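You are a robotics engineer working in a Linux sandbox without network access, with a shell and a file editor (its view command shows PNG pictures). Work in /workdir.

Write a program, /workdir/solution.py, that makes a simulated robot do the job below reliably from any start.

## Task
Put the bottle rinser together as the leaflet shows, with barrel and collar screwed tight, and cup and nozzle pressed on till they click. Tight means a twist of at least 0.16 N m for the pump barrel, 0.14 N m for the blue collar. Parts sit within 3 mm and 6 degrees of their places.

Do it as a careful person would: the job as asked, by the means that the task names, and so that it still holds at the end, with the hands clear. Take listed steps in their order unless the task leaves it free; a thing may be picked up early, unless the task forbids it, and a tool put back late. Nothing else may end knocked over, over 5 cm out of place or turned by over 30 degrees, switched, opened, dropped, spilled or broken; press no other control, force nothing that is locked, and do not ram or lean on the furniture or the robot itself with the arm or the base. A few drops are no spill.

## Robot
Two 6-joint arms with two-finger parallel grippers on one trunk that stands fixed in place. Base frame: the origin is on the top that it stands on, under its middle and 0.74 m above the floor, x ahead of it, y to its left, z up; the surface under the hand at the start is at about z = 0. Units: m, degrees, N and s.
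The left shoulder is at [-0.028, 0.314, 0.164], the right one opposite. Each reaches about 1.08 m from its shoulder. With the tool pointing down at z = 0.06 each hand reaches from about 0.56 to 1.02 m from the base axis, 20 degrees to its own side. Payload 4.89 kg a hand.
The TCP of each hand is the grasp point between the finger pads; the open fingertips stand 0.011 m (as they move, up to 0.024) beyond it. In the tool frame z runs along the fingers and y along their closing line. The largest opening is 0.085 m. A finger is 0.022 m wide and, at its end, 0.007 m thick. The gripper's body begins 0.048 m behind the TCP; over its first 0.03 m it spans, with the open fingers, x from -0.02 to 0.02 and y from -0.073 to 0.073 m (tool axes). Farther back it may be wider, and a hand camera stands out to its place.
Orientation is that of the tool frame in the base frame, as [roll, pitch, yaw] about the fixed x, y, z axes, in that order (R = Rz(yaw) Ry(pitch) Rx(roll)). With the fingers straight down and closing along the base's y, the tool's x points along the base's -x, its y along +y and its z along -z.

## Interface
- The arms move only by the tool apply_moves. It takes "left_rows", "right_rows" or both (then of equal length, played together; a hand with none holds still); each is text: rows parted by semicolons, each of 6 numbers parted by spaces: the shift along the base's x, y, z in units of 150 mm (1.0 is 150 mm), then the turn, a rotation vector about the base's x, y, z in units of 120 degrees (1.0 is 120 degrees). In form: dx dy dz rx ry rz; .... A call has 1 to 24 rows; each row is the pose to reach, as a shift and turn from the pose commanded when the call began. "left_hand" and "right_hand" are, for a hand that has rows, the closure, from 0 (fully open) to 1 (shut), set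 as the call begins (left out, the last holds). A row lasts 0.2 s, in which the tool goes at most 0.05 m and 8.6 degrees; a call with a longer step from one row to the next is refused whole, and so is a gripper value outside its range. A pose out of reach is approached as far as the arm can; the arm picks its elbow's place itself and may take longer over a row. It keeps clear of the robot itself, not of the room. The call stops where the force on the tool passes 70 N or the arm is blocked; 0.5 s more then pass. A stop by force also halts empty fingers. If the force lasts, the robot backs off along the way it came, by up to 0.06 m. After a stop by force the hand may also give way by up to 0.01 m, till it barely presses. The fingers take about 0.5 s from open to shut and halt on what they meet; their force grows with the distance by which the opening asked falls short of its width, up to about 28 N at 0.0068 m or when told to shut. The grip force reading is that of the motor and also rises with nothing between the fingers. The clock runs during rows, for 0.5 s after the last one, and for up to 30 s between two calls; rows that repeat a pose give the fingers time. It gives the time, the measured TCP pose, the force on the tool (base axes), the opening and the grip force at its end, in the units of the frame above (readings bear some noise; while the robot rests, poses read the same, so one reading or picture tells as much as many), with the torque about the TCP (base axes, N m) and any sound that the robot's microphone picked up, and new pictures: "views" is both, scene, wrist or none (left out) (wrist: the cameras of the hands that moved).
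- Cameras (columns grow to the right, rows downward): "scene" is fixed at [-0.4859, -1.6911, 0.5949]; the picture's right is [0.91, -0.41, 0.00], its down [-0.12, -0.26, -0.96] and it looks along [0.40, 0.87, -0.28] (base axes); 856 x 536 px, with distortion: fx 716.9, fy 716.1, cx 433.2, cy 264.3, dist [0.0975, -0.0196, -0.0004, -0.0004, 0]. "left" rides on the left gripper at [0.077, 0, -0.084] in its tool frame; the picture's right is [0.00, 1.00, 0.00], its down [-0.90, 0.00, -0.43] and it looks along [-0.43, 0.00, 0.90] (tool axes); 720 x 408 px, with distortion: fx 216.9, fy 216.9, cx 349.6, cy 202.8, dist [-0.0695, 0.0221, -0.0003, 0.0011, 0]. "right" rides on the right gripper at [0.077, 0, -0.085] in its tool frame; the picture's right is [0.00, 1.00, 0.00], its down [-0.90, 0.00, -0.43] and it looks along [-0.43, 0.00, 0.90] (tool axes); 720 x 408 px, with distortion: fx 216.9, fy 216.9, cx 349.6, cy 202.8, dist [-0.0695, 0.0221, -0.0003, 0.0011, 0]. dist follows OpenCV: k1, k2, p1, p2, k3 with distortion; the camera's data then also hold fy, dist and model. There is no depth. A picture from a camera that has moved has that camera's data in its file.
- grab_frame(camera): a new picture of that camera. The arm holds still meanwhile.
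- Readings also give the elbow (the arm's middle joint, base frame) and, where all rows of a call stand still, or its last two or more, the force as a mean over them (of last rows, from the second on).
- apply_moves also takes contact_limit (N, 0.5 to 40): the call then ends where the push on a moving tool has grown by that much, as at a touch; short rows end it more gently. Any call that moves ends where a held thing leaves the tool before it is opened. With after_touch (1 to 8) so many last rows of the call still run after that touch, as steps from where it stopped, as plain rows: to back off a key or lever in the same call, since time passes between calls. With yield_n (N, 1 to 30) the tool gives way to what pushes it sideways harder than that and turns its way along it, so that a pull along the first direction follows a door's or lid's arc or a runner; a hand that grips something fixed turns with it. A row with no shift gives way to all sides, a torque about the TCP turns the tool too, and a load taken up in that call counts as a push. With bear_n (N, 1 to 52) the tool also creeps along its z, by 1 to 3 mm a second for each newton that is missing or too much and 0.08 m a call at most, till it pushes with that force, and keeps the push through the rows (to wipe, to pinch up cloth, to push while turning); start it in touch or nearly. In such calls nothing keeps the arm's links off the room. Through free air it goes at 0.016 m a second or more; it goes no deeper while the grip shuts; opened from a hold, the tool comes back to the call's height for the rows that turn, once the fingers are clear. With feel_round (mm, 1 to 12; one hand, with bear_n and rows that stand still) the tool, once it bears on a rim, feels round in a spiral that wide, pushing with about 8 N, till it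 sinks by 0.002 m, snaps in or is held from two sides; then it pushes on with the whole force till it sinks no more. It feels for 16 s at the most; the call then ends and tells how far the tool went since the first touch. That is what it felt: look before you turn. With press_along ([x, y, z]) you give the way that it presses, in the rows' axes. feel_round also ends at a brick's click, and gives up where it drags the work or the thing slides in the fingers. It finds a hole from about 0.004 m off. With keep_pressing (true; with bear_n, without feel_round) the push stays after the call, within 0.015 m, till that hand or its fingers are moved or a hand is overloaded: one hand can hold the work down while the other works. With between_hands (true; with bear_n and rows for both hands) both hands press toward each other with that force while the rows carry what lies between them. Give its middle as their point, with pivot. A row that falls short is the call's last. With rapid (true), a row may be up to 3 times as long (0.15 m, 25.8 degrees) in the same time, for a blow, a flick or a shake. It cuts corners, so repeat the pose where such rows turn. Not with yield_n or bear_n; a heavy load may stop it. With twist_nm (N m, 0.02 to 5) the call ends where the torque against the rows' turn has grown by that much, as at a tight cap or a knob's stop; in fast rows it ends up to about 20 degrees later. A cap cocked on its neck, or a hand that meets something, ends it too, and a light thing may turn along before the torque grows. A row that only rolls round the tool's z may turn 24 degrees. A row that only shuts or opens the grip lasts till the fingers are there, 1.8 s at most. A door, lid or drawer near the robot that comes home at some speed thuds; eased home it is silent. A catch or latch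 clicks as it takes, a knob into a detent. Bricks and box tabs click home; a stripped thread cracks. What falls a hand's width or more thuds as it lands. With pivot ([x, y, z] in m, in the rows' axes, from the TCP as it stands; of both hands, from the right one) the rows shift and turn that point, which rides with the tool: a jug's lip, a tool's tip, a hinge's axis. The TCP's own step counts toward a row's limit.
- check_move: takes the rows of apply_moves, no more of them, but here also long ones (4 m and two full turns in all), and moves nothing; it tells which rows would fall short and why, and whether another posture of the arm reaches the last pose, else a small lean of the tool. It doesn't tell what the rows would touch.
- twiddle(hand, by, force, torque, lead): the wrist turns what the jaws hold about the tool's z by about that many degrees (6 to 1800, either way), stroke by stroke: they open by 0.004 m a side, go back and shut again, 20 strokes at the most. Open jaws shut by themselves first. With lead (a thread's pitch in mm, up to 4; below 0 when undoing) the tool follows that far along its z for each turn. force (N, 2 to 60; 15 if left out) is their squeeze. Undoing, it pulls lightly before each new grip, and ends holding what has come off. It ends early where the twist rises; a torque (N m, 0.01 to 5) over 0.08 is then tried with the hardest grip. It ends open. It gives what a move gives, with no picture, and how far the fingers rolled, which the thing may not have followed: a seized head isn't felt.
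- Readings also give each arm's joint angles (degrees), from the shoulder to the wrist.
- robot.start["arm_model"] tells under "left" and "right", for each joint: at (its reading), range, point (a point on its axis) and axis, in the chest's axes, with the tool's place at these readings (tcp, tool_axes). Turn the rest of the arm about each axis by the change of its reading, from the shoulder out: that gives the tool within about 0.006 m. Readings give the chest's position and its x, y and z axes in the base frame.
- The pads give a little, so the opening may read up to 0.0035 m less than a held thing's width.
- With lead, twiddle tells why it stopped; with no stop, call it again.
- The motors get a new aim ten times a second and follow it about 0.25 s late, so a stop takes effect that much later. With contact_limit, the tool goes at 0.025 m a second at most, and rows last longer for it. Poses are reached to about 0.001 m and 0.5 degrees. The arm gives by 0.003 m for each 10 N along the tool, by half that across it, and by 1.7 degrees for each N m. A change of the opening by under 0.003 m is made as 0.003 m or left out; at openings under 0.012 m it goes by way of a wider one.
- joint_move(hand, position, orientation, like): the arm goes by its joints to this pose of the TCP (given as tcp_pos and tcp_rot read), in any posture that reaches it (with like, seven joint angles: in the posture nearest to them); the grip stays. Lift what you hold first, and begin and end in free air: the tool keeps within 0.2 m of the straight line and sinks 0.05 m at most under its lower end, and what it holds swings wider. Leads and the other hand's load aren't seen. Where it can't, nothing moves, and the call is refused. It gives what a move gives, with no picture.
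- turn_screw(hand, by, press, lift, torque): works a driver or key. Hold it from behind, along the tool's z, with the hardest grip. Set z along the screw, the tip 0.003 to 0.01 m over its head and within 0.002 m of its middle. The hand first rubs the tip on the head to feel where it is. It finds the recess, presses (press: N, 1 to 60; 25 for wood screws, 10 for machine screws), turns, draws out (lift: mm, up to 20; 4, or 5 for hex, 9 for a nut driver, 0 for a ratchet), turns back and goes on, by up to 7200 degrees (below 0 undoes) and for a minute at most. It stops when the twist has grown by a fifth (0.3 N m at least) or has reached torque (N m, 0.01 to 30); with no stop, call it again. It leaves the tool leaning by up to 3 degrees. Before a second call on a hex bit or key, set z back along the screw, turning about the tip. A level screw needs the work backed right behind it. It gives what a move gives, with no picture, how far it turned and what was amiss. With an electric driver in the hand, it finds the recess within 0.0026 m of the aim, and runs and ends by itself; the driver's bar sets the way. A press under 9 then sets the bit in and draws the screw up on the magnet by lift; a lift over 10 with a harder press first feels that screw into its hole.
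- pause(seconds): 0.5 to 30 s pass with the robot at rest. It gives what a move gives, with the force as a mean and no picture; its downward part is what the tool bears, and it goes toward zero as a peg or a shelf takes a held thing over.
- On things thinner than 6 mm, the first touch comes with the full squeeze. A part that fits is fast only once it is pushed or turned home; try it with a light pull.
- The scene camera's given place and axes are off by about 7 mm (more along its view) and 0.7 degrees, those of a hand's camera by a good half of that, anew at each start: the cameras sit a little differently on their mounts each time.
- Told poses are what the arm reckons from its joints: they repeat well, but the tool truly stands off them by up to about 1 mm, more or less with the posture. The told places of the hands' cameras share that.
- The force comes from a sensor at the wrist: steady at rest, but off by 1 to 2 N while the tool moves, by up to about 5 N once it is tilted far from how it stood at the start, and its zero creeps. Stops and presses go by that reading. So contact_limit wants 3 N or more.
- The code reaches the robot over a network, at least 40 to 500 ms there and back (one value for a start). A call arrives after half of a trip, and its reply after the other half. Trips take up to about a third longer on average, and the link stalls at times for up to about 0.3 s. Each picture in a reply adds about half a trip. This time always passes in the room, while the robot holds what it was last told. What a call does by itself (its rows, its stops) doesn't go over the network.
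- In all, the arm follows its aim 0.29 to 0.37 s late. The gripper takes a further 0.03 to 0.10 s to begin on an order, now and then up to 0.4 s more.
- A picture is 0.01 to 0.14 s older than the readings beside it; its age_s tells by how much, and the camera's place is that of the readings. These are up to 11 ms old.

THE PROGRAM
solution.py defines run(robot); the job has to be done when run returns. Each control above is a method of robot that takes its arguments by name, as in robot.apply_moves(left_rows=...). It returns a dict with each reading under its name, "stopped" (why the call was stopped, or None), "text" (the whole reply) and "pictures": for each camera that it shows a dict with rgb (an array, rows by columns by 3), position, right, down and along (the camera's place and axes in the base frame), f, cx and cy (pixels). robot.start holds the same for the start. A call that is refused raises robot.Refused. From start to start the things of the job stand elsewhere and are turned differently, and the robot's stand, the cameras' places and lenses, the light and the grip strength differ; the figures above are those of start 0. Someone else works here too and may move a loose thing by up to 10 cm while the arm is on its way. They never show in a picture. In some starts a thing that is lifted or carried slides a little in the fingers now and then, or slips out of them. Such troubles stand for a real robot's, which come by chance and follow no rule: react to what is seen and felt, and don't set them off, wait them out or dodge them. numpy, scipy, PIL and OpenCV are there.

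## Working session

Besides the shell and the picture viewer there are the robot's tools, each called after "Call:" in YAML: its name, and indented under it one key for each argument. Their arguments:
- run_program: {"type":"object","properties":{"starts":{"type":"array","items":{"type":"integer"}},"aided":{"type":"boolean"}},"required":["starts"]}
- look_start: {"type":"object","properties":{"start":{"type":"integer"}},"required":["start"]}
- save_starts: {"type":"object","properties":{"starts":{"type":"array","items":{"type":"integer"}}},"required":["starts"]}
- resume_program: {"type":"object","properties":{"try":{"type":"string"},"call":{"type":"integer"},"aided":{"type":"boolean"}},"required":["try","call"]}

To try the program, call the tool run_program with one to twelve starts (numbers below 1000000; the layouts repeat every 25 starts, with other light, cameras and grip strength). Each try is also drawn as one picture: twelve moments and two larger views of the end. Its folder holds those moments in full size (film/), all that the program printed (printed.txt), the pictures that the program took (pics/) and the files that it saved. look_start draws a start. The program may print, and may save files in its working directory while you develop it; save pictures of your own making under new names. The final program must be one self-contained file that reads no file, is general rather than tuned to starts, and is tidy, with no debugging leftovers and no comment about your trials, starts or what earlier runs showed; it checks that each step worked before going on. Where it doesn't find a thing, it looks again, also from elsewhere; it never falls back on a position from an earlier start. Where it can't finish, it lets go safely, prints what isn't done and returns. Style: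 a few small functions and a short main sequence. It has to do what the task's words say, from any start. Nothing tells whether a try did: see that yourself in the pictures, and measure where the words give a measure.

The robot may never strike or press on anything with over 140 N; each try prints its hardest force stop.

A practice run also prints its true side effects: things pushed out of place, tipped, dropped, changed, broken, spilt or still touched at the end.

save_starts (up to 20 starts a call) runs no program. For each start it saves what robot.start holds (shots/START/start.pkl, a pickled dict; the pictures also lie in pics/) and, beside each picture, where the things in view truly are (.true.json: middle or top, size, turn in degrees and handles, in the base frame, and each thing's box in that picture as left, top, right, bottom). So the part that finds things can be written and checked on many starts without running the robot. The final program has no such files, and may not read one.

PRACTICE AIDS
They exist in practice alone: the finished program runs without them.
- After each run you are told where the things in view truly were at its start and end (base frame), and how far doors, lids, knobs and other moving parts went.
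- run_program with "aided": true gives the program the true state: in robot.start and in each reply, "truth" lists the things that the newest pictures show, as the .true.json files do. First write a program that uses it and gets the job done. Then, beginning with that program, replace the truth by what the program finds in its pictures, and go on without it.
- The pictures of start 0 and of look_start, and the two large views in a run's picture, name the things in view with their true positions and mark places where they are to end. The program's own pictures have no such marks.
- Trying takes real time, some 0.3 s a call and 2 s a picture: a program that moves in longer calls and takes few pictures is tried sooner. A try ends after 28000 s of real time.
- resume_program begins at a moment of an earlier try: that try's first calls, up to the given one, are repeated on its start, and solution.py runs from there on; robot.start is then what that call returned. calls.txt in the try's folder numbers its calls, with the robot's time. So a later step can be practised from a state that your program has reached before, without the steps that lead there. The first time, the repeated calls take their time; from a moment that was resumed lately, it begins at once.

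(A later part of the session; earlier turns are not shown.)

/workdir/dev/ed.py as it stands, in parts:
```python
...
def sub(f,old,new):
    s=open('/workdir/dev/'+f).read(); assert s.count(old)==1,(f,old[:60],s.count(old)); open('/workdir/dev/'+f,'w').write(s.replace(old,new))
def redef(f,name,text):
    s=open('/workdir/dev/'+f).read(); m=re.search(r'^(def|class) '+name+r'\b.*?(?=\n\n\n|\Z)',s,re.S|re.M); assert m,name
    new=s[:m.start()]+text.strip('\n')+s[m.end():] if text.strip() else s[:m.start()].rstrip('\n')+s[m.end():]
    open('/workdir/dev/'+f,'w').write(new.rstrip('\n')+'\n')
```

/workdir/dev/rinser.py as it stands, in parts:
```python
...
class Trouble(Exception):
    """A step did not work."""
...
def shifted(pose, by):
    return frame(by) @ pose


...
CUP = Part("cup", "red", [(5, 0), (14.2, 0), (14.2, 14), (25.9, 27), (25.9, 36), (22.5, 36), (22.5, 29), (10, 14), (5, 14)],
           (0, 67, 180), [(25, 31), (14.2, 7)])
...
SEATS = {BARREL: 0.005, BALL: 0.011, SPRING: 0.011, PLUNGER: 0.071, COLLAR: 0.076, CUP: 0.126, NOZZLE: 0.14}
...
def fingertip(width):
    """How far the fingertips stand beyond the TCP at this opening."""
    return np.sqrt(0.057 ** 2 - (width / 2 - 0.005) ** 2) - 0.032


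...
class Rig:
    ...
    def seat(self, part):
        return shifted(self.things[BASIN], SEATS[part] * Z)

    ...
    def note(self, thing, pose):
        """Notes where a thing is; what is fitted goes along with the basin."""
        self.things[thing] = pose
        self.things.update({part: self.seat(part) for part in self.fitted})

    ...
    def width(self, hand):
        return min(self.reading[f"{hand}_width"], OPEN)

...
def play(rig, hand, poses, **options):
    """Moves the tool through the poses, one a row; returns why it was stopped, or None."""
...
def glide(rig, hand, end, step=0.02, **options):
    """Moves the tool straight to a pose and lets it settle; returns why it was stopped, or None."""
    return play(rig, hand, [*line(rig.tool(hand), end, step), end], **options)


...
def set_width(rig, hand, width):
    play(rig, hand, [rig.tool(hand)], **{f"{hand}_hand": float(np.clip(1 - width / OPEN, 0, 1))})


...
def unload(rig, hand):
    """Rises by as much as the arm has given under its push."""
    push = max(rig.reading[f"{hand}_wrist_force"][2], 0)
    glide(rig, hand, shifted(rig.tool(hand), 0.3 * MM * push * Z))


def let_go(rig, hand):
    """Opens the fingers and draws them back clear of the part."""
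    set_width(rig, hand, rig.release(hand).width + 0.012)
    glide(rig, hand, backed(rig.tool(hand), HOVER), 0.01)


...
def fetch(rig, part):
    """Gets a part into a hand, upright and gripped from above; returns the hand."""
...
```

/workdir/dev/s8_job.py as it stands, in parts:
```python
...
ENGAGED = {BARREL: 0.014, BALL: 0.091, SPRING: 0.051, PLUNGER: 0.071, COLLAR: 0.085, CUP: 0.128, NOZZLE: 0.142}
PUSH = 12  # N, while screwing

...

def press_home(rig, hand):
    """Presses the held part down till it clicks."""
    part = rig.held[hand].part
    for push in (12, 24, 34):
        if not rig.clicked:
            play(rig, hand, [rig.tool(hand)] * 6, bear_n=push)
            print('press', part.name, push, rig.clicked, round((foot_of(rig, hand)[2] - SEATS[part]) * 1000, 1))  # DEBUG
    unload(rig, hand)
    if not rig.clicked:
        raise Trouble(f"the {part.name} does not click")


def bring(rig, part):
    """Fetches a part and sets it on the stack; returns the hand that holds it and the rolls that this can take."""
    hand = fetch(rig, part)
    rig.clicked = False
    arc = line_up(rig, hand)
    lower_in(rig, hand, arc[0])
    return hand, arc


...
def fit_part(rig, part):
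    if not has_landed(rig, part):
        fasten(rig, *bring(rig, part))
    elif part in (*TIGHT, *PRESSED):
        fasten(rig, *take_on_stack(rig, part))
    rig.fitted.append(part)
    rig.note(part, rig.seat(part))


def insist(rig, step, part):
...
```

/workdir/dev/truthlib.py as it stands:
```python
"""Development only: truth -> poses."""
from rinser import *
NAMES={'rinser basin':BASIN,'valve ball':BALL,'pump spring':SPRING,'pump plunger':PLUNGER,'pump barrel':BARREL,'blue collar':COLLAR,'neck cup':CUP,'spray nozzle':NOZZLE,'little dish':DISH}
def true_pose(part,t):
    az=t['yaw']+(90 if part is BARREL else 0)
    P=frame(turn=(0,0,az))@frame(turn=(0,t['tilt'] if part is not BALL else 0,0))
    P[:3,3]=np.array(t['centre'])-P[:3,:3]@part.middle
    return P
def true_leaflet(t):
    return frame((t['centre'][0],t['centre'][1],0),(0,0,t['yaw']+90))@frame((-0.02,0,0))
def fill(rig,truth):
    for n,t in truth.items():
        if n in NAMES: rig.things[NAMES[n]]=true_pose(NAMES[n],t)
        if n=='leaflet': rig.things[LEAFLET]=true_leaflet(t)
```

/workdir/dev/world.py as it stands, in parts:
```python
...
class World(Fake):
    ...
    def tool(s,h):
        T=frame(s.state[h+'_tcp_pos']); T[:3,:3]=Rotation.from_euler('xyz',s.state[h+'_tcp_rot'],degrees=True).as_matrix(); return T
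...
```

```bash
cd /workdir; for d in runs/01[459]_* runs/021_*; do if [ -f $d/log.txt ]; then grep -B1 -E "^press (cup|nozzle)" $d/log.txt | grep -v "^--" | sed -E 's/.*bear_n.: ([0-9]+)\}.*F=\[[^,]*,[^,]*, ([0-9.-]+)\].*w=([0-9.]+).*/F\2/' | tr '\n' ' ' | sed -E 's/press //g; s/False/-/g; s/True/CLICK/g' | sed "s|^|$(basename $d) |"; echo; fi; done | grep -E "cup|nozzle"
```

```text
014_start51 F12.0 cup 12 - -1.0 F25.8 cup 25 CLICK -2.7 F9.0 nozzle 12 CLICK -0.2 
014_start54 F13.6 cup 12 - 1.1 F24.2 cup 25 CLICK -0.2 F13.1 nozzle 12 - 3.8 F24.4 nozzle 25 CLICK -0.2 
014_start55 F12.6 cup 12 - 0.8 F22.5 cup 25 CLICK -1.4 F10.5 nozzle 12 CLICK -0.1 
014_start64 F13.1 cup 12 - 1.3 F20.3 cup 25 CLICK -3.4 F13.2 nozzle 12 - 4.1 F26.2 nozzle 25 CLICK -0.1 
015_start57 F12.5 cup 12 - 1.5 F19.6 cup 24 CLICK -5.1 
015_start59 F13.5 cup 12 - 1.4 F23.8 cup 24 CLICK 0.0 
015_start61 F13.7 cup 12 - 1.4 F23.8 cup 24 CLICK 0.3 F12.4 nozzle 12 - 3.5 F23.1 nozzle 24 CLICK -0.3 
015_start63 F12.7 cup 12 - 1.2 F16.8 cup 24 - -5.8 F24.4 cup 34 CLICK -19.0 F12.8 nozzle 12 CLICK -0.4 
015_start65 F12.4 cup 12 - 1.3 F22.5 cup 24 CLICK 0.1 
015_start66 F12.6 cup 12 - 1.5 F23.3 cup 24 CLICK -3.2 F11.8 nozzle 12 CLICK -0.4 
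019_start69 F11.9 cup 12 - 1.5 F17.7 cup 24 - -4.9 F22.4 cup 34 CLICK -21.9 F11.3 nozzle 12 CLICK -0.2 
019_start70 F12.2 cup 12 - 0.2 F19.8 cup 24 - -4.1 F18.8 cup 34 CLICK -20.7 
019_start76 F11.9 cup 12 - 1.7 F23.0 cup 24 CLICK -0.3 F12.0 nozzle 12 - 3.2 F24.9 nozzle 24 CLICK -0.7 
019_start78 F11.5 cup 12 - 0.3 F22.2 cup 24 CLICK -0.8 
019_start79 F11.3 cup 12 - 1.8 F17.0 cup 24 - -4.7 F28.1 cup 34 CLICK -14.6 
021_start80 F11.3 cup 12 - 0.8 F22.8 cup 24 CLICK -0.7 F12.8 nozzle 12 - 4.3 F23.5 nozzle 24 CLICK 0.4 
021_start81 F11.8 cup 12 - 0.7 F18.0 cup 24 - -5.7 F23.0 cup 34 CLICK -21.6 
021_start82 F11.5 cup 12 - 0.4 F23.2 cup 24 CLICK -1.1 F10.7 nozzle 12 - 4.4 F22.7 nozzle 24 CLICK -0.7 
021_start83 F11.1 cup 12 - 0.9 F22.9 cup 24 CLICK -0.7 F10.6 nozzle 12 - 4.7 F23.1 nozzle 24 CLICK 0.6 
021_start84 F11.4 cup 12 - 0.9 F22.1 cup 24 CLICK -0.4 F11.0 nozzle 12 - 4.1 F23.0 nozzle 24 CLICK -0.6 
021_start85 F12.3 cup 12 - 0.8 F21.5 cup 24 CLICK -1.0 F10.3 nozzle 12 CLICK -0.0 
021_start86 F11.3 cup 12 - 0.5 F23.9 cup 24 CLICK -1.9 
021_start87 F11.6 cup 12 - 1.1 F17.9 cup 24 - -4.4 F23.8 cup 34 CLICK -14.0 F12.9 nozzle 12 CLICK 0.1 
021_start88 F11.4 cup 12 - 0.9 F24.1 cup 24 CLICK -0.4 F10.3 nozzle 12 - 4.2 F24.5 nozzle 24 CLICK -0.1 
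021_start89 F12.5 cup 12 - -2.5 F24.6 cup 24 CLICK -4.0 F11.8 nozzle 12 - 3.0 F23.9 nozzle 24 CLICK -1.8 
021_start90 F11.3 cup 12 - 1.2 F23.9 cup 24 CLICK -0.3 F12.3 nozzle 12 - 3.5 F24.4 nozzle 24 CLICK -0.9 
021_start91 F10.9 cup 12 - 0.7 F22.3 cup 24 CLICK -3.5 F11.3 nozzle 12 CLICK 0.2 
```

```bash
cd /workdir; cat dev/rec.py; head -30 runs/021_start81/calls.txt | cut -c1-200; cat runs/021_start81/printed.txt | head
```

```text
"""Development only: wraps the robot, keeps every picture with readings and truth."""
import pickle, numpy as np, time
class Recorder:
    def __init__(s, robot, verbose=True):
        s._r=robot; s.start=robot.start; s.last=robot.start; s.truth={}; s.n=0; s.tag=''; s.calls=0; s.verbose=verbose
        s._note(robot.start,'start')
    def _note(s,d,name):
        if 'left_tcp_pos' in d: s.last=d
        t=d.get('truth'); fresh={}
        if t:
            for th in (t['things'] if isinstance(t,dict) else t):
                if th['name']!='leaflet' or abs(th['centre'][1])<.62: fresh.setdefault(th['name'],th)
            s.truth.update(fresh)
        for cam,p in (d.get('pictures') or {}).items():
            if cam=='scene': continue
            rec=dict(p); rec.update(cam=cam,truth=dict(s.truth),fresh=fresh,tag=s.tag,call=s.calls,
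                read={k:v for k,v in s.last.items() if k not in('pictures','truth','arm_model','text')})
            rig=s.__dict__.get('rig')
            if rig: rec['state']=dict(things={k.name:v for k,v in rig.things.items()},held={h:(g.part.name,g.in_hand,g.width) for h,g in rig.held.items()},mounts=dict(rig.mounts),fitted=[p.name for p in rig.fitted])
            if s.verbose: print(f'      [v{s.n+1:03d} #{s.calls}]')
            s.n+=1; pickle.dump(rec,open(f'v{s.n:03d}_{cam[0]}_{s.tag}.pkl','wb'))
        return d
    def __getattr__(s,name):
        f=getattr(s._r,name)
        if name=='Refused' or not callable(f): return f
        def call(**kw):
            s.calls+=1
            d=f(**kw)
            if s.verbose and name!='grab_frame':
                opts={k:(round(v,3) if isinstance(v,float) else v) for k,v in kw.items() if not k.endswith('_rows') and k!='views'}
                h='left' if 'left_rows' in kw else 'right'
                if (opts or d.get('stopped')) and 'left_tcp_pos' in d:
                    heard=[l for l in d['text'].split('\n') if 'heard' in l or 'felt' in l or 'feel' in l]
                    print(f"      #{s.calls} t={d['t']} {h[0]} {opts} pos={d[h+'_tcp_pos']} rot={d[h+'_tcp_rot']} F={d[h+'_wrist_force']} T={d[h+'_ft_torque']} w={d[h+'_width']} {heard or ''} {(d.get('stopped') or '')[:100]}")
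                elif 'heard' in d['text']:
                    print(f"      #{s.calls} t={d['t']}",[l for l in d['text'].split('\n') if 'heard' in l])
                odd=[l for l in d['text'].split('\n') if any(w in l for w in ('short','reach','itself','clear'))]
                if odd: print(f"NOTE #{s.calls} t={d.get('t')}",odd)
            return s._note(d,name)
        return call

import contextlib, traceback
def logged(work,robot):
    with open('log.txt','w',buffering=1) as f, contextlib.redirect_stdout(f):
        try: work(Recorder(robot))
        except Exception: traceback.print_exc(file=f); bad=True
        else: bad=False
    if bad: print('CRASH (see log)')
1 1.3 s apply_moves
2 3.5 s apply_moves
3 7.4 s apply_moves
4 9.3 s apply_moves
5 10.6 s apply_moves
6 15.0 s apply_moves
7 16.3 s apply_moves
8 19.7 s apply_moves
9 21.1 s apply_moves
10 24.1 s apply_moves
11 25.4 s apply_moves
12 29.1 s apply_moves
13 32.6 s apply_moves
14 34.0 s apply_moves
15 38.3 s apply_moves
16 39.6 s apply_moves
17 43.0 s apply_moves
18 44.3 s apply_moves
19 47.4 s apply_moves
20 48.6 s apply_moves
21 54.5 s apply_moves
22 60.5 s apply_moves
23 62.4 s apply_moves
24 63.7 s apply_moves
25 65.4 s apply_moves
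26 69.8 s apply_moves
27 71.1 s apply_moves
28 72.8 s apply_moves
29 77.5 s apply_moves
30 79.0 s apply_moves
```

```bash
cd /workdir; for s in 80 81 82 83 84 85 86 87 88 89 90 91; do echo "== $s: $(grep -E '^stroke' runs/021_start$s/log.txt | awk '$3>0{printf "%s %s (%s, %s); ", $2,$3,$4,$5}') $(grep -E '^beside' runs/021_start$s/log.txt | awk '{printf "%s %.2f ", $2,$3}')"; done; for s in 80 83; do echo == $s; grep -nE "review basin (0.13|0 0\.[0-3])|review basin 0 -|spot basin" runs/021_start$s/log.txt; done
```

```text
== 80: barrel 0.52 (-0.3, 0.1); collar 0.47 (-0.1, 0.1);  ball 0.04 spring -0.12 
== 81: barrel 0.53 (0.1, 0.6); collar 0.65 (-0.4, 0.1);  ball -0.04 spring 0.12 
== 82: barrel 0.66 (-0.0, 0.1); collar 0.49 (0.0, -0.0);  ball -0.01 spring -0.07 
== 83: barrel 0.48 (0.1, -0.0); collar 0.55 (-0.2, -0.4);  ball -0.01 spring 0.10 
== 84: barrel 0.33 (-0.6, -0.1); collar 0.3 (-0.6, -0.0);  ball 0.02 spring 0.07 
== 85: barrel 0.45 (-0.2, 0.3); collar 0.41 (0.2, 0.4);  ball 0.09 spring 0.10 
== 86: barrel 0.41 (-0.8, -0.2); collar 0.52 (-1.1, -0.7);  ball -0.01 spring 0.18 
== 87: barrel 0.51 (0.1, 0.6); collar 0.48 (0.0, -0.1);  ball 0.01 spring -0.06 
== 88: barrel 0.47 (-0.0, 0.3); collar 0.5 (-0.5, -0.1);  ball -0.04 spring -0.06 
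== 89: barrel 0.37 (-0.8, -0.7); collar 0.33 (0.0, 0.1);  ball -0.01 spring -0.09 
== 90: barrel 0.35 (-2.0, -1.4); collar 0.55 (-1.8, -2.4);  ball -0.03 spring 0.25 
== 91: barrel 0.44 (0.1, 0.0); collar 0.46 (-1.3, -1.8);  ball 0.00 spring -0.05 
== 80
12:spot basin 0.67 [0.242 0.044 0.026]
52:review basin 0 0.3 [-42.3 -39.2   0. ] 0
53:review basin 0.13 0.32 [-44.5 -36.8   0. ] 0
== 83
12:spot basin 0.68 [ 0.388 -0.116  0.026]
95:review basin 0.13 0.43 [-1.5  2.1  0. ] 0
```

```bash
cd /workdir; grep -vE "^      " runs/021_start80/log.txt | cut -c1-170 | head -60
```

```text
spot leaflet 0.54 [ 0.631 -0.097  0.132]
spot basin 0.67 [0.242 0.044 0.026]
calib left 6 [-0.0011  0.0015 -0.0011 -0.2891  0.287   0.2089 -0.0022  0.0028] 0.88805807
calib right 6 [-4.000e-04  2.700e-03 -8.800e-03 -5.180e-02  1.985e-01  1.047e-01
  1.000e-04  4.000e-04] 0.89189047
spot leaflet 0.55 [ 0.634 -0.096  0.132]
spot cup 0.82 [ 0.31  -0.141  0.018]
spot collar 0.81 [ 0.451 -0.052  0.01 ]
spot nozzle 0.78 [0.473 0.056 0.008]
spot ball 0.77 [0.469 0.228 0.008]
spot barrel 0.66 [0.396 0.388 0.017]
spot plunger 0.71 [0.539 0.216 0.041]
spot spring 0.58 [0.411 0.323 0.03 ]
spot dish 0.26 [0.311 0.318 0.004]
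move nozzle right ['left', 'right'] slant 33 0.038 0 (array([0.435, 0.12 , 0.   ]), 0)
review collar 0 0.84 [-0.2  1.   0. ] 0
review nozzle 0 0.83 [-0.   0.6  0. ] 94
grip nozzle False 0.82 0.82 1.1 [ 0.3  0.  -0.5]
set down nozzle [-0.2  0.4  0.6]
review basin 0 0.3 [-42.3 -39.2   0. ] 0
review basin 0.13 0.32 [-44.5 -36.8   0. ] 0
review ball 0 0.69 [-1.3  0.8  0. ] 0
review plunger 0 0.62 [-0.9 -0.9  0. ] 0
review nozzle 0 0.68 [-0.4  0.2  0. ] 0
move nozzle right ['left', 'right'] slant 0 0.038 0 None
move cup right ['left', 'right'] slant 0 0.074 0 None
move collar right ['left', 'right'] slant 0 0.069 0 None
move plunger right ['left', 'right'] slant 0 0.036 0 None
move spring right ['left', 'right'] slant 0 0.048 0 None
move ball right ['left', 'right'] slant 0 0.04 0 None
face 0.84 0.21
move barrel left ['left', 'right'] slant 33 0.058 0 (array([ 0.435, -0.195, -0.   ]), 0)
review spring 0 0.8 [-0.8  1.7  0. ] 0
review dish 0 0.44 [-1.1  2.2  0. ] 0
review dish 0.13 0.43 [-1.1  2.2  0. ] 0
review barrel 0 0.82 [-0.2  0.6  0. ] 90
grip barrel False 0.84 0.84 -2.0 [-0.9  0.   1.7]
set down barrel [-0.3  0.   0.5]
review cup 0 0.86 [ 0.8 -0.4  0. ] 0
review collar 0 0.68 [ 0.4 -0.9  0. ] 0
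review barrel 0 0.61 [ 0.8  0.1 -0. ] 0
move barrel left ['left', 'right'] slant 0 0.058 0 None
move barrel left ['left', 'right'] slant 0 0.058 0 None
review cup 0 0.67 [0.4 0.  0. ] 0
review collar 0 0.73 [0.3 0.  0. ] 0
review barrel 0 0.8 [-0.5 -0.4  0. ] 0
face 0.9 2.67
review basin 0 0.66 [-64.7 -38.3   0. ] 0
review basin 0 0.7 [-0.2 -0.   0. ] 0
grip barrel True 0.63 0.63 -0.0 [-0.   0.  -0.8]
lowered barrel True 0.8
stroke barrel 0 6.0 6.8
stroke barrel 0 3.4 3.3
stroke barrel 0 0.5 0.5
stroke barrel 0.52 -0.3 0.1
review basin 0 0.69 [ 1.  -0.8  0. ] 0
on stack barrel [np.float32(1.0), np.float32(1.0), np.float32(0.98), np.float32(0.97)]
move ball left ['left', 'right'] slant 0 0.04 0 None
review nozzle 0 0.84 [0.2 0.1 0. ] 0
review plunger 0 0.69 [-0.3  1.3  0. ] 0
```

```bash
cd /workdir; for s in 81 84 85 86 90 91; do echo "== $s"; grep -vE "^      " runs/021_start$s/log.txt | grep -B4 -A7 "Trying" | cut -c1-150; done
```

```text
== 81
review nozzle 0 0.74 [-1.   0.7  0. ] 94
move nozzle left ['left', 'right'] slant 45 0.038 0 (array([0.47 , 0.225, 0.   ]), 0)
review basin 0 0.52 [1.1 0.1 0. ] 0
review nozzle 0 0.89 [ 1.5 -0.3 -0. ] 94
Trying again: the nozzle has slipped out of the fingers.
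search nozzle 0.5 (array([0.47 , 0.222, 0.008]), 94)
review basin 0 0.43 [ 0.3 -0.8  0. ] 0
review basin 0.13 0.43 [ 0.3 -0.8  0. ] 0
review nozzle 0 0.82 [1.5 0.4 0. ] 94
move nozzle left ['left', 'right'] slant 33 0.038 0 (array([0.505, 0.225, 0.   ]), 0)
review basin 0 0.33 [-0.3 -1.8  0. ] 0
review basin 0.13 0.33 [-0.3 -1.8  0. ] 0
== 84
review basin 0 0.63 [-0.1  0.4  0. ] 0
review spring 0 0.61 [-0.6 -0.4  0. ] 0
review nozzle 0 0.85 [-1.3 -0.3  0. ] 94
grip nozzle False 0.58 0.6 -7.1 [ 5.1  0.  -4.9]
Trying again: the nozzle has slid in the fingers.
grip nozzle False 0.7 0.73 8.7 [-6.   0.   5.6]
Trying again: the nozzle has slid in the fingers.
grip nozzle False 0.56 0.56 -0.4 [ 0.2  0.  -0.2]
set down nozzle [ 0.3  0.3 -0.4]
review nozzle 0 0.73 [2.4 1.2 0. ] 94
move nozzle right ['left', 'right'] slant 45 0.038 0 (array([ 0.435, -0.195,  0.   ]), 0)
review basin 0 0.4 [-1.7  1.5  0. ] 0
review basin 0.13 0.4 [-1.7  1.5  0. ] 0
review nozzle 0 0.8 [0.  0.5 0. ] 94
--
move barrel right ['left', 'right'] slant 33 0.058 0 (array([ 0.435,  0.05 , -0.   ]), 0)
review ball 0 0.89 [-1.6  0.7  0. ] 0
review spring 0 0.78 [-1.8  0.5  0. ] 0
review barrel 0 0.91 [-1.7 -0.3  0. ] 90
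Trying again: the barrel has slipped out of the fingers.
search barrel 0.56 (array([0.422, 0.029, 0.017]), 90)
review ball 0 0.74 [-0.7 -0.4 -0. ] 0
review plunger 0 0.72 [-1.9  0.9  0. ] 0
review spring 0 0.83 [ 0.3 -0.5 -0. ] 0
review dish 0 0.19 [-1.3  1.7  0. ] 0
review dish 0.13 0.22 [0.6 0.7 0. ] 0
review barrel 0 0.72 [-0.5 -1.  -0. ] 90
== 85
review basin 0 0.67 [-0.   0.1 -0. ] 0
on stack plunger [np.float32(0.73), np.float32(0.72), np.float32(0.74), np.float32(0.68)]
move collar left ['left', 'right'] slant 0 0.069 0 None
review collar 0 0.83 [-0.5 -0.2  0. ] 0
Trying again: the fingers did not close on the collar.
move collar left ['left', 'right'] slant 0 0.069 0 None
review collar 0 -0.03 [8.2 8.9 0. ] 0
review collar 0.13 0.81 [64.2 28.1 -0. ] 0
move collar left ['left', 'right'] slant 0 0.069 0 None
review collar 0 0.8 [0.2 0.2 0. ] 0
review basin 0 0.57 [-0.2  0.1  0. ] 0
grip collar True 0.55 0.57 -0.0 [0.  0.  0.6]
== 86
move plunger right ['left', 'right'] slant 0 0.036 0 None
review dish 0 0.39 [-1.3  4.1  0. ] 0
review dish 0.13 0.45 [-1.9  1.9  0. ] 0
review plunger 0 0.85 [-0.6 -0.6  0. ] 0
Trying again: the plunger has slipped out of the fingers.
search plunger 0.48 (array([0.237, 0.096, 0.041]), 0)
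review dish 0 0.2 [0.4 2.4 0. ] 0
review dish 0.13 0.2 [0.4 2.4 0. ] 0
review plunger 0 0.64 [-0. -0. -0.] 0
move plunger right ['left', 'right'] slant 0 0.036 0 None
review dish 0 0.08 [0.9 2.9 0. ] 0
review dish 0.13 0.09 [1.2 2.9 0. ] 0
== 90
move barrel right ['left', 'right'] slant 33 0.058 0 (array([ 0.505, -0.02 , -0.   ]), 0)
review nozzle 0 0.82 [-0.4 -0.1  0. ] 0
review ball 0 0.86 [ 0.4 -1.5  0. ] 0
review barrel 0 0.86 [-0.9  0.5 -0. ] 90
Trying again: the fingers did not close on the barrel.
face 0.88 0.12
move barrel right ['left', 'right'] slant 33 0.058 0 (array([ 0.505, -0.02 , -0.   ]), 0)
review nozzle 0 0.8 [-0.4  0.8 -0. ] 0
review ball 0 0.71 [-0.5  0.3  0. ] 0
review barrel 0 0.61 [45.8 30.7  0. ] 90
move barrel left ['left', 'right'] slant 33 0.058 0 (array([ 0.505, -0.02 , -0.   ]), 0)
review nozzle 0 0.82 [-0.5 -0.6  0. ] 0
== 91
beside ball 0
move spring right ['left', 'right'] slant 0 0.048 0 None
review nozzle 0 0.76 [ 0.1 -0.2  0. ] 0
review spring 0 0.83 [-0.1 -0.3  0. ] 0
Trying again: the spring has slipped out of the fingers.
search spring 0.43 (array([ 0.15 , -0.044,  0.013]), 90)
review spring 0 0.7 [-1.4 -1.2  0. ] 90
move spring right ['left', 'right'] slant 33 0.048 0 (array([0.435, 0.155, 0.   ]), 0)
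review nozzle 0 0.8 [0.2 0.3 0. ] 0
review spring 0 0.84 [-0.1 -0.1  0. ] 90
set down spring [0.4 0.4 0.7]
review plunger 0 0.41 [-0.   0.2  0. ] 0
--
review plunger 0 0.68 [ 0.3 -0.1  0. ] 0
review dish 0 0.41 [-0.5  1.4  0. ] 0
review dish 0.13 0.41 [-0.5  1.4  0. ] 0
review spring 0 0.8 [0.4 0.2 0. ] 0
Trying again: the spring has slipped out of the fingers.
search spring 0.38 (array([0.442, 0.059, 0.03 ]), 0)
review basin 0 0.4 [ 0.8 -1.  -0. ] 0
review basin 0.13 0.4 [ 0.8 -1.  -0. ] 0
review plunger 0 0.64 [-0.2 -0.3 -0. ] 0
review spring 0 0.38 [ 1.2 -1.2  0. ] 0
review spring 0.13 0.38 [ 1.2 -1.2  0. ] 0
search spring 0.6 (array([0.443, 0.058, 0.03 ]), 0)
```

```bash
cd /workdir/dev; mkdir -p bak9; cp s[0-9]_*.py bak9/; cat ed.py; cat build.sh; grep -n "bear_n\|clicked\|snap\b\|heard" world.py | head -30
```

```text
"""Development only: sub(file, old, new) and redef(file, name, text)."""
import re
def sub(f,old,new):
    s=open('/workdir/dev/'+f).read(); assert s.count(old)==1,(f,old[:60],s.count(old)); open('/workdir/dev/'+f,'w').write(s.replace(old,new))
def redef(f,name,text):
    s=open('/workdir/dev/'+f).read(); m=re.search(r'^(def|class) '+name+r'\b.*?(?=\n\n\n|\Z)',s,re.S|re.M); assert m,name
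    new=s[:m.start()]+text.strip('\n')+s[m.end():] if text.strip() else s[:m.start()].rstrip('\n')+s[m.end():]
    open('/workdir/dev/'+f,'w').write(new.rstrip('\n')+'\n')
#!/bin/bash
cd /workdir/dev; cat s[0-9]_*.py > rinser.py
29:            if 'bear_n' in kw and over:
34:                elif kw['bear_n']>20: d['text']='heard: snap'; dz=SEATS[p]-P[2,3]
```

```bash
cd /workdir/dev; cat > /tmp/e1.py <<'EOF'
import sys; sys.path.insert(0,'/workdir/dev')
from ed import *
redef('s8_job.py','press_home','''
def press(rig, hand, pushes):
    """Pushes down with each force in turn, till there has been a click and a firm push."""
    for push in pushes:
        play(rig, hand, [rig.tool(hand)] * 6, bear_n=push)
        print('press', push, rig.clicked, round(rig.tool(hand)[2, 3], 4))  # DEBUG
        if rig.clicked and push > PUSH:
            break
    unload(rig, hand)


def press_on_rim(rig, hand):
    """Presses the cup with the fingertips on its rim, where they cannot slide."""
    let_go(rig, hand)
    set_width(rig, hand, 2 * CUP.radius - 0.01)
    above, rim = rig.tool(hand), SEATS[CUP] + CUP.height + fingertip(rig.width(hand))
    glide(rig, hand, shifted(above, (rim - above[2, 3]) * Z), 0.005, contact_limit=4)
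    press(rig, hand, (24, 34, 44))
    glide(rig, hand, above)


def press_home(rig, hand):
    """Presses the held part down till it clicks."""
    part = rig.held[hand].part
    press(rig, hand, (PUSH, 24) if part is CUP else (PUSH, 24, 34, 44))
    if part is CUP and not rig.clicked:
        press_on_rim(rig, hand)
    if not rig.clicked:
        raise Trouble(f"the {part.name} does not click")
''')
sub('s8_job.py','PUSH = 12  # N, while screwing','PUSH = 12  # N, while screwing and to seat a part')
sub('s8_job.py','''    hand = fetch(rig, part)
    rig.clicked = False
''','''    hand = fetch(rig, part)
''')
sub('s8_job.py','''    rig.fitted.append(part)
    rig.note(part, rig.seat(part))
''','''    rig.fitted.append(part)
    rig.note(part, rig.seat(part))
    rig.clicked = False
''')
EOF
python /tmp/e1.py; ./build.sh; cat world.py; cat sabotage.py
```

```text
"""Development only: a toy world for dry runs (no pictures: find() answers from the truth)."""
import os, pickle, sys, time, numpy as np, rinser as M, layouts, truthlib
from fake import Fake
from rinser import *
class World(Fake):
    def __init__(s,start):
        Fake.__init__(s,start); s.poses={}; s.held={}; s.turned={}; s.tag=''; s.pics=0
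        for n,t in s.things.items():
            if n=='leaflet': s.poses[LEAFLET]=truthlib.true_leaflet(t)
            elif n in truthlib.NAMES:
                p=truthlib.NAMES[n]
                s.poses[p]=p.resting(np.array(t['centre'])*(1,1,0),p.tilts[0],t['yaw']+((85+180*(start//25%2)) if p is BARREL else 0)) if p in(BARREL,NOZZLE) else p.resting(np.array(t['centre'])*(1,1,0))
    def tool(s,h):
        T=frame(s.state[h+'_tcp_pos']); T[:3,:3]=Rotation.from_euler('xyz',s.state[h+'_tcp_rot'],degrees=True).as_matrix(); return T
    def apply_moves(s,**kw):
        h='left' if 'left_rows' in kw else 'right'; T0=s.tool(h); w0=s.state[h+'_width']
        d=Fake.apply_moves(s,**kw); T=s.tool(h); d[h+'_ft_torque']=[0,0,0]
        if h+'_hand' in kw:
            if kw[h+'_hand']==1:
                for p in LOOSE:
                    if p in s.poses and p.gap(place(inverse(s.poses[p]),place(T,np.array([[0,.001,.015],[0,p.waists[0,0]-.001,.018],[0,0,.008]])))).min()<.004 and (np.linalg.norm(s.poses[p][:2,3]-s.poses[BASIN][:2,3])>.01 or p is getattr(s,'last',None)):
                        ih=inverse(T)@s.poses[p]; a=ih[:3,2]; c=place(ih,place(inverse(ih),.008*Z)*Z); ih=frame(c*(1,0,1),np.degrees(np.cross(a,unit(a*(1,0,1)))*1.02))@shifted(ih,-c) if .9>abs(a[1])>.1 else ih
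                        s.held[h]=p,ih; d[h+'_width']=p.height if abs(s.held[h][1][1,2])>.9 else 2*min(p.waists,key=lambda w:abs(w[1]-place(inverse(s.held[h][1]),.008*Z)[2]))[0]; s.last=p
            elif h in s.held: s.held.pop(h)
        if h in s.held:
            p,ih=s.held[h]; dz=0; P=T@ih
            over=np.linalg.norm(P[:2,3]-s.poses[BASIN][:2,3])<.005
            low=(p.profile@(abs(np.hypot(*P[:2,2])),-P[2,2])).max()
            if 'bear_n' in kw and over:
                if p in TIGHT:
                    s.turned[p]=s.turned.get(p,0)-turn_between(T0,T)[2]
                    if s.turned[p]>1080: d['stopped']='twist' if 'twist_nm' in kw else None; d[h+'_ft_torque']=[0,0,0 if 'twist_nm' in kw else .6]
                    dz=SEATS[p]+.009*max(0,1-s.turned[p]/1080)-P[2,3]
                elif kw['bear_n']>20: d['text']='heard: snap'; dz=SEATS[p]-P[2,3]
            elif 'contact_limit' in kw:
                floor=(ENGAGED[p] if p not in(BALL,SPRING) else .011) if over else low
                if P[2,3]<floor: dz=floor-P[2,3]; d['stopped']='touch'
            d[h+'_tcp_pos'][2]+=dz; s.poses[p]=s.tool(h)@ih
        if 'views' in kw: s.pics+=1; d=dict(d,pictures=s.start['pictures'])
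        return d
def patch(w):
    def find(rig,thing,pictures,around=.3*X,within=(.45,.66)):
        P=w.poses.get(thing)
        if P is None: return None,0
        m=place(P,thing.middle)
        if (np.abs(m[:2]-around[:2])>np.array(within)+.01).any() or not any(p.shows(place(P,thing.cloud[:20]),thing).mean()>.5 for p in pictures): return None,0
        if thing is not LEAFLET: P=thing.resting(m*(1,1,0),min(thing.tilts,key=lambda t:abs(t-lean(P))),np.degrees(np.arctan2(P[1,2],P[0,2])) if lean(P)>1 else 0)
        return (flipped(BARREL,P) if thing is BARREL and os.environ.get('BLIND') and lean(P)>45 else P),.7
    M.find=find; M.fit=lambda thing,pics,model,spread,reaches=0:(np.zeros(len(spread)),1.0 if pics else 0); M.right_way_round=lambda pose,before,pictures:(pose if lean(pose,w.poses[BARREL])<90 else flipped(BARREL,pose)) if max(facing(p,q) for p in pictures for q in (pose,flipped(BARREL,pose)))>(.85 if os.environ.get('BLIND') else .65) else (pose if lean(pose,before)<90 else flipped(BARREL,pose))
if __name__=='__main__':
    import io,contextlib,traceback
    for st in map(int,sys.argv[2:]):
        w=World(st); patch(w); t=time.time(); buf=io.StringIO()
        with contextlib.redirect_stdout(buf):
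            try: M.run(w)
            except Exception: traceback.print_exc(file=buf)
        out=buf.getvalue(); open(f'/tmp/dry{st}.txt','w').write(out)
        print(st,'sim',w.state['t'],'calls',w.calls,'pics',w.pics,'cpu',round(time.time()-t),'moves',out.count('move '))
        print(''.join('   '+l+'\n' for l in out.split('\n') if sys.argv[1]=='v' or any(k in l for k in('Trying','Stopped','Error','fake','File'))),end='',flush=True)
"""Development only: lets parts fall on purpose, to practise getting them back."""
import sys,os
sys.path.insert(0,'/workdir/dev')
import rinser as M
from rinser import *
from rec import logged
_init=M.Rig.__init__
def init(s,robot): _init(s,robot); robot.rig=s
M.Rig.__init__=init
def slot():
    for k in range(100):
        try: os.close(os.open(f'/workdir/dev/slots/{k}',os.O_CREAT|os.O_EXCL)); return k
        except FileExistsError: pass
    return 0
PLAN={}
rng=np.random.default_rng()
_line_up=M.line_up
def drop(rig,hand,poses):
    g=rig.held[hand]
    M.play(rig,hand,poses,**{f'{hand}_hand':float(1-(g.width+.007)/OPEN)})
    M.set_width(rig,hand,0)
    print('SABOTAGE: still held')
def line_up(rig,hand):
    g=rig.held[hand]; mode=PLAN.pop(g.part,None)
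    if mode: print('SABOTAGE',g.part.name,mode)
    if mode=='table':
        for spot in M.free_spots(rig,g.part):
            for b in rng.permutation(np.arange(0,360,45)):
                tool=M.aimed(spot*(1,1,0)+(0,0,.09+g.part.height*.6),rng.uniform(0,25),b,0)
                j=M.joints_for(hand,tool)
                if M.clearance(rig,hand,j,rig.carried(hand))[0]>.03:
                    M.go(rig,hand,tool); drop(rig,hand,[tool]*3)
    arc=_line_up(rig,hand)
    if mode=='basin':
        for b in rng.permutation(np.arange(0,360,30)):
            tool=shifted(rig.tool(hand),heading(b)*rng.uniform(.045,.06))
            if M.clearance(rig,hand,M.joints_for(hand,tool),rig.carried(hand))[0]>.01:
                M.glide(rig,hand,tool); break
    if mode: drop(rig,hand,[rig.tool(hand)]*3)
    return arc
M.line_up=line_up
def plan(k):
    first=[1,2,3,4,5,6,0,2,5,6,3,4][k%12]
    for i,p in enumerate(LOOSE): PLAN[p]='basin' if i==first else ('axis','table')[(i+k)%2]
def work(robot):
    k=slot(); plan(k); print('slot',k,os.getcwd(),{p.name:m for p,m in PLAN.items()})
    M.run(robot)
def run(robot): logged(work,robot)
```

```bash
cd /workdir; for d in runs/019_*; do echo "== $d $(grep -E '^slot' $d/log.txt | cut -c1-8)"; grep -E "SABOTAGE|Trying|Stopped|put together" $d/log.txt | cut -c1-110 | uniq | tr '\n' '|' | cut -c1-900; echo; done
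```

```text
== runs/019_start68 slot 11 
Trying again: the fingers did not close on the nozzle.|Trying again: the nozzle is nowhere to be seen.|Stopped: the nozzle could not be fitted. Not fitted: barrel, ball, spring, plunger, collar, cup, nozzle.|

== runs/019_start69 slot 1 /
SABOTAGE barrel table|Trying again: the barrel has slipped out of the fingers.|SABOTAGE ball axis|Trying again: the ball has slipped out of the fingers.|SABOTAGE spring basin|Trying again: the spring has slipped out of the fingers.|SABOTAGE plunger axis|SABOTAGE: still held|Trying again: the plunger does not go in.|Trying again: the fingers did not close on the collar.|SABOTAGE collar table|Trying again: the collar has slipped out of the fingers.|SABOTAGE cup axis|Trying again: the cup has slipped out of the fingers.|SABOTAGE nozzle table|Trying again: the nozzle has slipped out of the fingers.|The rinser is put together.|

== runs/019_start70 slot 2 /
Trying again: the barrel has slid in the fingers.|SABOTAGE barrel axis|Trying again: the barrel has slipped out of the fingers.|SABOTAGE ball table|Trying again: the ball has slipped out of the fingers.|SABOTAGE spring axis|Trying again: the spring has slipped out of the fingers.|SABOTAGE plunger basin|Trying again: the plunger has slipped out of the fingers.|SABOTAGE collar axis|Trying again: the collar has slipped out of the fingers.|SABOTAGE cup table|Trying again: the cup has slipped out of the fingers.|SABOTAGE nozzle axis|Trying again: the nozzle has slipped out of the fingers.|Trying again: the fingers did not close on the nozzle.|Trying again: the nozzle is nowhere to be seen.|Trying again: the fingers did not close on the nozzle.|Stopped: the nozzle could not be fitted. Not fitted: nozzle.|

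== runs/019_start71 slot 6 /
SABOTAGE barrel basin|Trying again: the barrel has slipped out of the fingers.|SABOTAGE ball table|Trying again: the ball has slipped out of the fingers.|SABOTAGE spring axis|Trying again: the spring has slipped out of the fingers.|SABOTAGE plunger table|Trying again: the plunger has slipped out of the fingers.|SABOTAGE collar axis|Trying again: the collar has slipped out of the fingers.|SABOTAGE cup table|Trying again: the right arm did not arrive: None.|Stopped: the cup could not be fitted. Not fitted: cup, nozzle.|

== runs/019_start72 slot 4 /
SABOTAGE barrel axis|Trying again: the barrel has slipped out of the fingers.|SABOTAGE ball table|Trying again: the ball has slipped out of the fingers.|SABOTAGE spring axis|Trying again: the spring has slipped out of the fingers.|SABOTAGE plunger table|Trying again: the plunger has slipped out of the fingers.|SABOTAGE collar axis|Trying again: the collar has slipped out of the fingers.|SABOTAGE cup basin|Trying again: the cup has slipped out of the fingers.|Trying again: the cup is nowhere to be seen.|Stopped: the cup could not be fitted. Not fitted: cup, nozzle.|

== runs/019_start73 slot 8 /
SABOTAGE barrel axis|Trying again: the barrel has slipped out of the fingers.|SABOTAGE ball table|Trying again: the ball has slipped out of the fingers.|SABOTAGE spring axis|Trying again: the spring has slipped out of the fingers.|SABOTAGE plunger table|Trying again: the plunger has slipped out of the fingers.|SABOTAGE collar axis|Trying again: the collar has slipped out of the fingers.|SABOTAGE cup basin|Trying again: the cup has slipped out of the fingers.|Trying again: the cup is nowhere to be seen.|Stopped: the cup could not be fitted. Not fitted: cup, nozzle.|

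== runs/019_start74 slot 5 /
Trying again: the barrel has slid in the fingers.|SABOTAGE barrel table|Trying again: the barrel has slipped out of the fingers.|SABOTAGE ball axis|Trying again: the ball has slipped out of the fingers.|Trying again: the spring has slipped out of the fingers.|SABOTAGE spring table|Trying again: the spring has slipped out of the fingers.|Trying again: the plunger could not be got hold of.|SABOTAGE plunger axis|SABOTAGE: still held|Trying again: the plunger does not go in.|SABOTAGE collar table|Trying again: the collar has slipped out of the fingers.|SABOTAGE cup axis|Trying again: the right arm did not arrive: None.|Stopped: the cup could not be fitted. Not fitted: cup, nozzle.|

== runs/019_start75 slot 3 /
Trying again: the right arm did not arrive: None.|SABOTAGE barrel table|Trying again: the barrel has slipped out of the fingers.|SABOTAGE ball axis|Trying again: the ball has slipped out of the fingers.|Trying again: the spring is nowhere to be seen.|SABOTAGE spring table|Trying again: the spring has slipped out of the fingers.|SABOTAGE plunger axis|SABOTAGE: still held|Trying again: the plunger does not go in.|SABOTAGE collar basin|Trying again: the collar has slipped out of the fingers.|Trying again: no hand can get at the collar.|Stopped: the collar could not be fitted. Not fitted: collar, cup, nozzle.|

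== runs/019_start76 slot 7 /
SABOTAGE barrel table|Trying again: the barrel has slipped out of the fingers.|SABOTAGE ball axis|Trying again: the ball has slipped out of the fingers.|SABOTAGE spring basin|Trying again: the spring has slipped out of the fingers.|SABOTAGE plunger axis|SABOTAGE: still held|Trying again: the plunger does not go in.|Trying again: the plunger has slid in the fingers.|SABOTAGE collar table|Trying again: the collar has slipped out of the fingers.|SABOTAGE cup axis|Trying again: the cup has slipped out of the fingers.|SABOTAGE nozzle table|Trying again: the nozzle has slipped out of the fingers.|The rinser is put together.|

== runs/019_start77 slot 0 /
SABOTAGE barrel axis|Trying again: the barrel has slid in the fingers.|Trying again: the barrel has slipped out of the fingers.|SABOTAGE ball basin|Trying again: the ball has slipped out of the fingers.|Trying again: the ball could not be got hold of.|Trying again: no hand can get at the ball.|Stopped: the ball could not be fitted. Not fitted: ball, spring, plunger, collar, cup, nozzle.|

== runs/019_start78 slot 10 
SABOTAGE barrel axis|Trying again: the barrel has slipped out of the fingers.|SABOTAGE ball table|Trying again: the ball has slipped out of the fingers.|SABOTAGE spring axis|Trying again: the spring has slipped out of the fingers.|SABOTAGE plunger basin|Trying again: the plunger has slipped out of the fingers.|SABOTAGE collar axis|Trying again: the collar has slipped out of the fingers.|SABOTAGE cup table|Trying again: the cup has slipped out of the fingers.|SABOTAGE nozzle axis|Trying again: the nozzle has slipped out of the fingers.|Trying again: the nozzle is nowhere to be seen.|Trying again: the fingers did not close on the nozzle.|Trying again: the nozzle is nowhere to be seen.|Stopped: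 the nozzle could not be fitted. Not fitted: nozzle.|

== runs/019_start79 slot 9 /
Trying again: the nozzle has slid in the fingers.|SABOTAGE barrel table|Trying again: the barrel has slipped out of the fingers.|SABOTAGE ball axis|Trying again: the ball has slipped out of the fingers.|Trying again: the spring is nowhere to be seen.|SABOTAGE spring table|Trying again: the spring has slipped out of the fingers.|Trying again: the spring is nowhere to be seen.|SABOTAGE plunger axis|SABOTAGE: still held|Trying again: the plunger does not go in.|SABOTAGE collar table|Trying again: the collar has slipped out of the fingers.|Trying again: the right arm cannot reach that far.|SABOTAGE cup axis|Trying again: the cup has slipped out of the fingers.|SABOTAGE nozzle basin|Trying again: the nozzle has slipped out of the fingers.|The rinser is put together.|
```

```bash
cd /workdir; cat dev/data.py; for s in 72 73; do grep -n -A14 "SABOTAGE cup basin" runs/019_start$s/log.txt | cut -c1-130; done; grep -n -A40 "SABOTAGE nozzle axis" runs/019_start70/log.txt | cut -c1-130 | grep -v "#.* t="; grep -n -A40 "SABOTAGE nozzle axis" runs/019_start78/log.txt | cut -c1-130| grep -v "#.* t="
```

```text
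"""Development only: load recorded pictures."""
import glob,pickle,os,rinser as M,numpy as np,cv2
from truthlib import *
class _R: pass
def load(run,pattern='v*.pkl'):
    run=run if run.startswith('/') else '/workdir/runs/'+run
    s=int(run.split('start')[-1])
    first=sorted(glob.glob(run+'/v00[12]_*_.pkl'))
    r=_R()
    if first:
        recs=[pickle.load(open(f,'rb')) for f in first]
        r.start=dict(recs[0]['read'],pictures={x['cam']:x for x in recs})
    else: r.start=pickle.load(open(f'/workdir/shots/{s}/start.pkl','rb'))
    rig=M.Rig(r); pics=[]
    for f in sorted(glob.glob(run+'/'+pattern)):
        rec=pickle.load(open(f,'rb'))
        if rec.get('cam') not in M.HANDS: continue
        st=rec.get('state')
        if st:
            import copy; rig=copy.copy(rig); N={t.name:t for t in M.THINGS}
            rig.things={N[k]:v for k,v in st['things'].items()}; rig.mounts=st['mounts']; rig.fitted=[N[k] for k in st['fitted']]
            rig.held={h:M.Grip(h,N[n],ih,np.eye(4),ih,w,w) for h,(n,ih,w) in st['held'].items()}
        rig.reading=rec['read']; p=M.Picture(rig,rec['cam'],rec['rgb']); p.tag=rec.get('tag',os.path.basename(f)[5:-4]); p.truth=rec['truth']; p.fresh=rec.get('fresh'); p.file=f; p.raw=rec['rgb']; p.read=rec['read']; p.call=rec.get('call'); pics.append(p)
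    return rig,pics
def overlay(p,thing,pose,scale=5,half=40,col=(0,255,255),img=None):
    c=p.project(place(pose,thing.middle)); x0,y0=int(c[0])-half,int(c[1])-half
    src=p.raw[:,:,::-1] if img is None else img
    A=np.array([[scale,0,-x0*scale],[0,scale,-y0*scale]],float)
    im=cv2.warpAffine(np.ascontiguousarray(src),A,(2*half*scale,)*2,flags=cv2.INTER_CUBIC)
    pts,_=thing.edges(place(inverse(pose),p.camera[:3,3])); w=place(pose,pts); w=w[p.shows(w,but=thing)]
    for u,v in (p.project(w)-(x0,y0))*scale: cv2.circle(im,(int(round(u)),int(round(v))),1,col,-1)
    return im
def tile(ims,cols,out):
    ims=[cv2.resize(i,ims[0].shape[1::-1],interpolation=cv2.INTER_AREA) for i in ims]
    while len(ims)%cols: ims.append(ims[0]*0)
    cv2.imwrite(out,np.vstack([np.hstack(ims[i:i+cols]) for i in range(0,len(ims),cols)]))
322:SABOTAGE cup basin
323-      [v088 #434]
324-review basin 0 0.65 [ 0.5 -0.   0. ] 0
325-grip cup True 0.61 0.61 0.0 [-0.  0.  0.]
326-      #436 t=1226.6 l {'left_hand': 0.329} pos=[0.3762, -0.0512, 0.2075] rot=[-179.9, 0.1, -147.8] F=[-0.5, 0.8, 0.3] T=[-0.12
327-      #437 t=1228.3 l {'left_hand': 1.0} pos=[0.3762, -0.0512, 0.2074] rot=[-179.9, 0.1, -147.8] F=[-0.7, 0.7, 0.2] T=[-0.12, 
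328-Trying again: the cup has slipped out of the fingers.
329-      [v089 #441]
330-review basin 0 0.54 [ 0.1  0.  -0. ] 0
331-on stack cup [np.float32(0.11), np.float32(0.17), np.float32(0.14), np.float32(0.17)]
332-      [v090 #443]
333-search cup 0 0 None
334-search cup 2 0 None
335-      [v091 #447]
336-      [v092 #450]
343:SABOTAGE cup basin
344-      [v094 #444]
345-review basin 0 0.66 [ 0.2 -0.4  0. ] 0
346-grip cup True 0.69 0.69 -0.0 [ 0.  -0.   0.3]
347-      #446 t=1292.2 l {'left_hand': 0.329} pos=[0.278, -0.0166, 0.2082] rot=[-179.7, 0.1, -156.2] F=[-0.2, -0.2, 0.6] T=[-0.03
348-      #447 t=1293.9 l {'left_hand': 1.0} pos=[0.278, -0.0166, 0.2082] rot=[-179.7, 0.1, -156.2] F=[0.0, -0.7, 0.4] T=[0.05, 0.
349-Trying again: the cup has slipped out of the fingers.
350-      [v095 #450]
351-review basin 0 0.6 [ 0.1  0.7 -0. ] 0
352-on stack cup [np.float32(0.13), np.float32(0.15), np.float32(0.11), np.float32(0.09)]
353-      [v096 #452]
354-search cup 0 0 None
355-search cup 2 0 None
356-      [v097 #454]
357-      [v098 #456]
349:SABOTAGE nozzle axis
350-      [v093 #446]
351-review basin 0 0.61 [0.2 0.1 0. ] 0
352-grip nozzle True 0.71 0.71 0.0 [ 0.  0. -0.]
355-Trying again: the nozzle has slipped out of the fingers.
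356-      [v094 #451]
357-review basin 0 0.47 [ 0.2 -0.2 -0. ] 0
358-on stack nozzle [np.float32(0.53), np.float32(0.54), np.float32(0.47), np.float32(0.43)]
362-Trying again: the fingers did not close on the nozzle.
363-      [v095 #461]
364-review basin 0 0.45 [0.1 0.1 0. ] 0
365-review basin 0.13 0.45 [ 0.1  0.1 -0. ] 0
366-on stack nozzle [np.float32(0.28), np.float32(0.25), np.float32(0.27), np.float32(0.33)]
367-      [v096 #467]
368-      [v097 #471]
369-      [v098 #474]
370-search nozzle 0 0.07 (array([0.371, 0.12 , 0.008]), 94)
371-search nozzle 2 0 None
372-      [v099 #477]
373-      [v100 #480]
374-      [v101 #483]
375-      [v102 #485]
376-      [v103 #488]
377-      [v104 #491]
378-      [v105 #494]
379-      [v106 #497]
380-search nozzle 0 0.0 (array([ 0.398, -0.25 ,  0.008]), 94)
381-search nozzle 2 0.0 (array([ 0.217, -0.006,  0.013]), 94)
382-      [v107 #500]
383-      [v108 #504]
384-      [v109 #508]
385-      [v110 #511]
386-      [v111 #514]
387-      [v112 #517]
388-search nozzle 0 0.0 (array([ 0.394, -0.25 ,  0.008]), 94)
389-search nozzle 2 0.01 (array([ 0.217, -0.007,  0.013]), 94)
417:SABOTAGE nozzle axis
418-      [v108 #520]
419-review basin 0 0.57 [-0.   0.3  0. ] 0
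420-grip nozzle True 0.61 0.61 -0.0 [0.  0.  0.4]
423-Trying again: the nozzle has slipped out of the fingers.
424-      [v109 #526]
425-review basin 0 0.39 [0.  0.2 0. ] 0
426-review basin 0.13 0.39 [0.  0.3 0. ] 0
427-on stack nozzle [np.float32(0.36), np.float32(0.3), np.float32(0.28), np.float32(0.35)]
428-      [v110 #530]
429-      [v111 #532]
430-      [v112 #534]
431-search nozzle 0 0.04 (array([ 0.433, -0.184,  0.008]), 94)
432-search nozzle 2 -0.02 (array([ 0.267, -0.231,  0.013]), 94)
433-      [v113 #537]
434-      [v114 #540]
435-      [v115 #543]
436-      [v116 #546]
437-      [v117 #549]
438-      [v118 #552]
439-      [v119 #555]
440-      [v120 #558]
441-search nozzle 0 0.02 (array([ 0.434, -0.185,  0.008]), 94)
442-search nozzle 2 0.03 (array([ 0.269, -0.234,  0.013]), 94)
443-      [v121 #561]
444-      [v122 #565]
445-      [v123 #569]
446-      [v124 #572]
447-      [v125 #576]
448-      [v126 #579]
449-search nozzle 0 0.02 (array([ 0.434, -0.185,  0.008]), 94)
450-search nozzle 2 0.03 (array([ 0.27 , -0.233,  0.013]), 94)
451-Trying again: the nozzle is nowhere to be seen.
452-      [v127 #582]
453-review basin 0 0.45 [ 0.2 -0.6  0. ] 0
454-on stack nozzle [np.float32(0.23), np.float32(0.33), np.float32(0.33), np.float32(0.28)]
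455-      [v128 #584]
456-      [v129 #586]
457-      [v130 #588]
```

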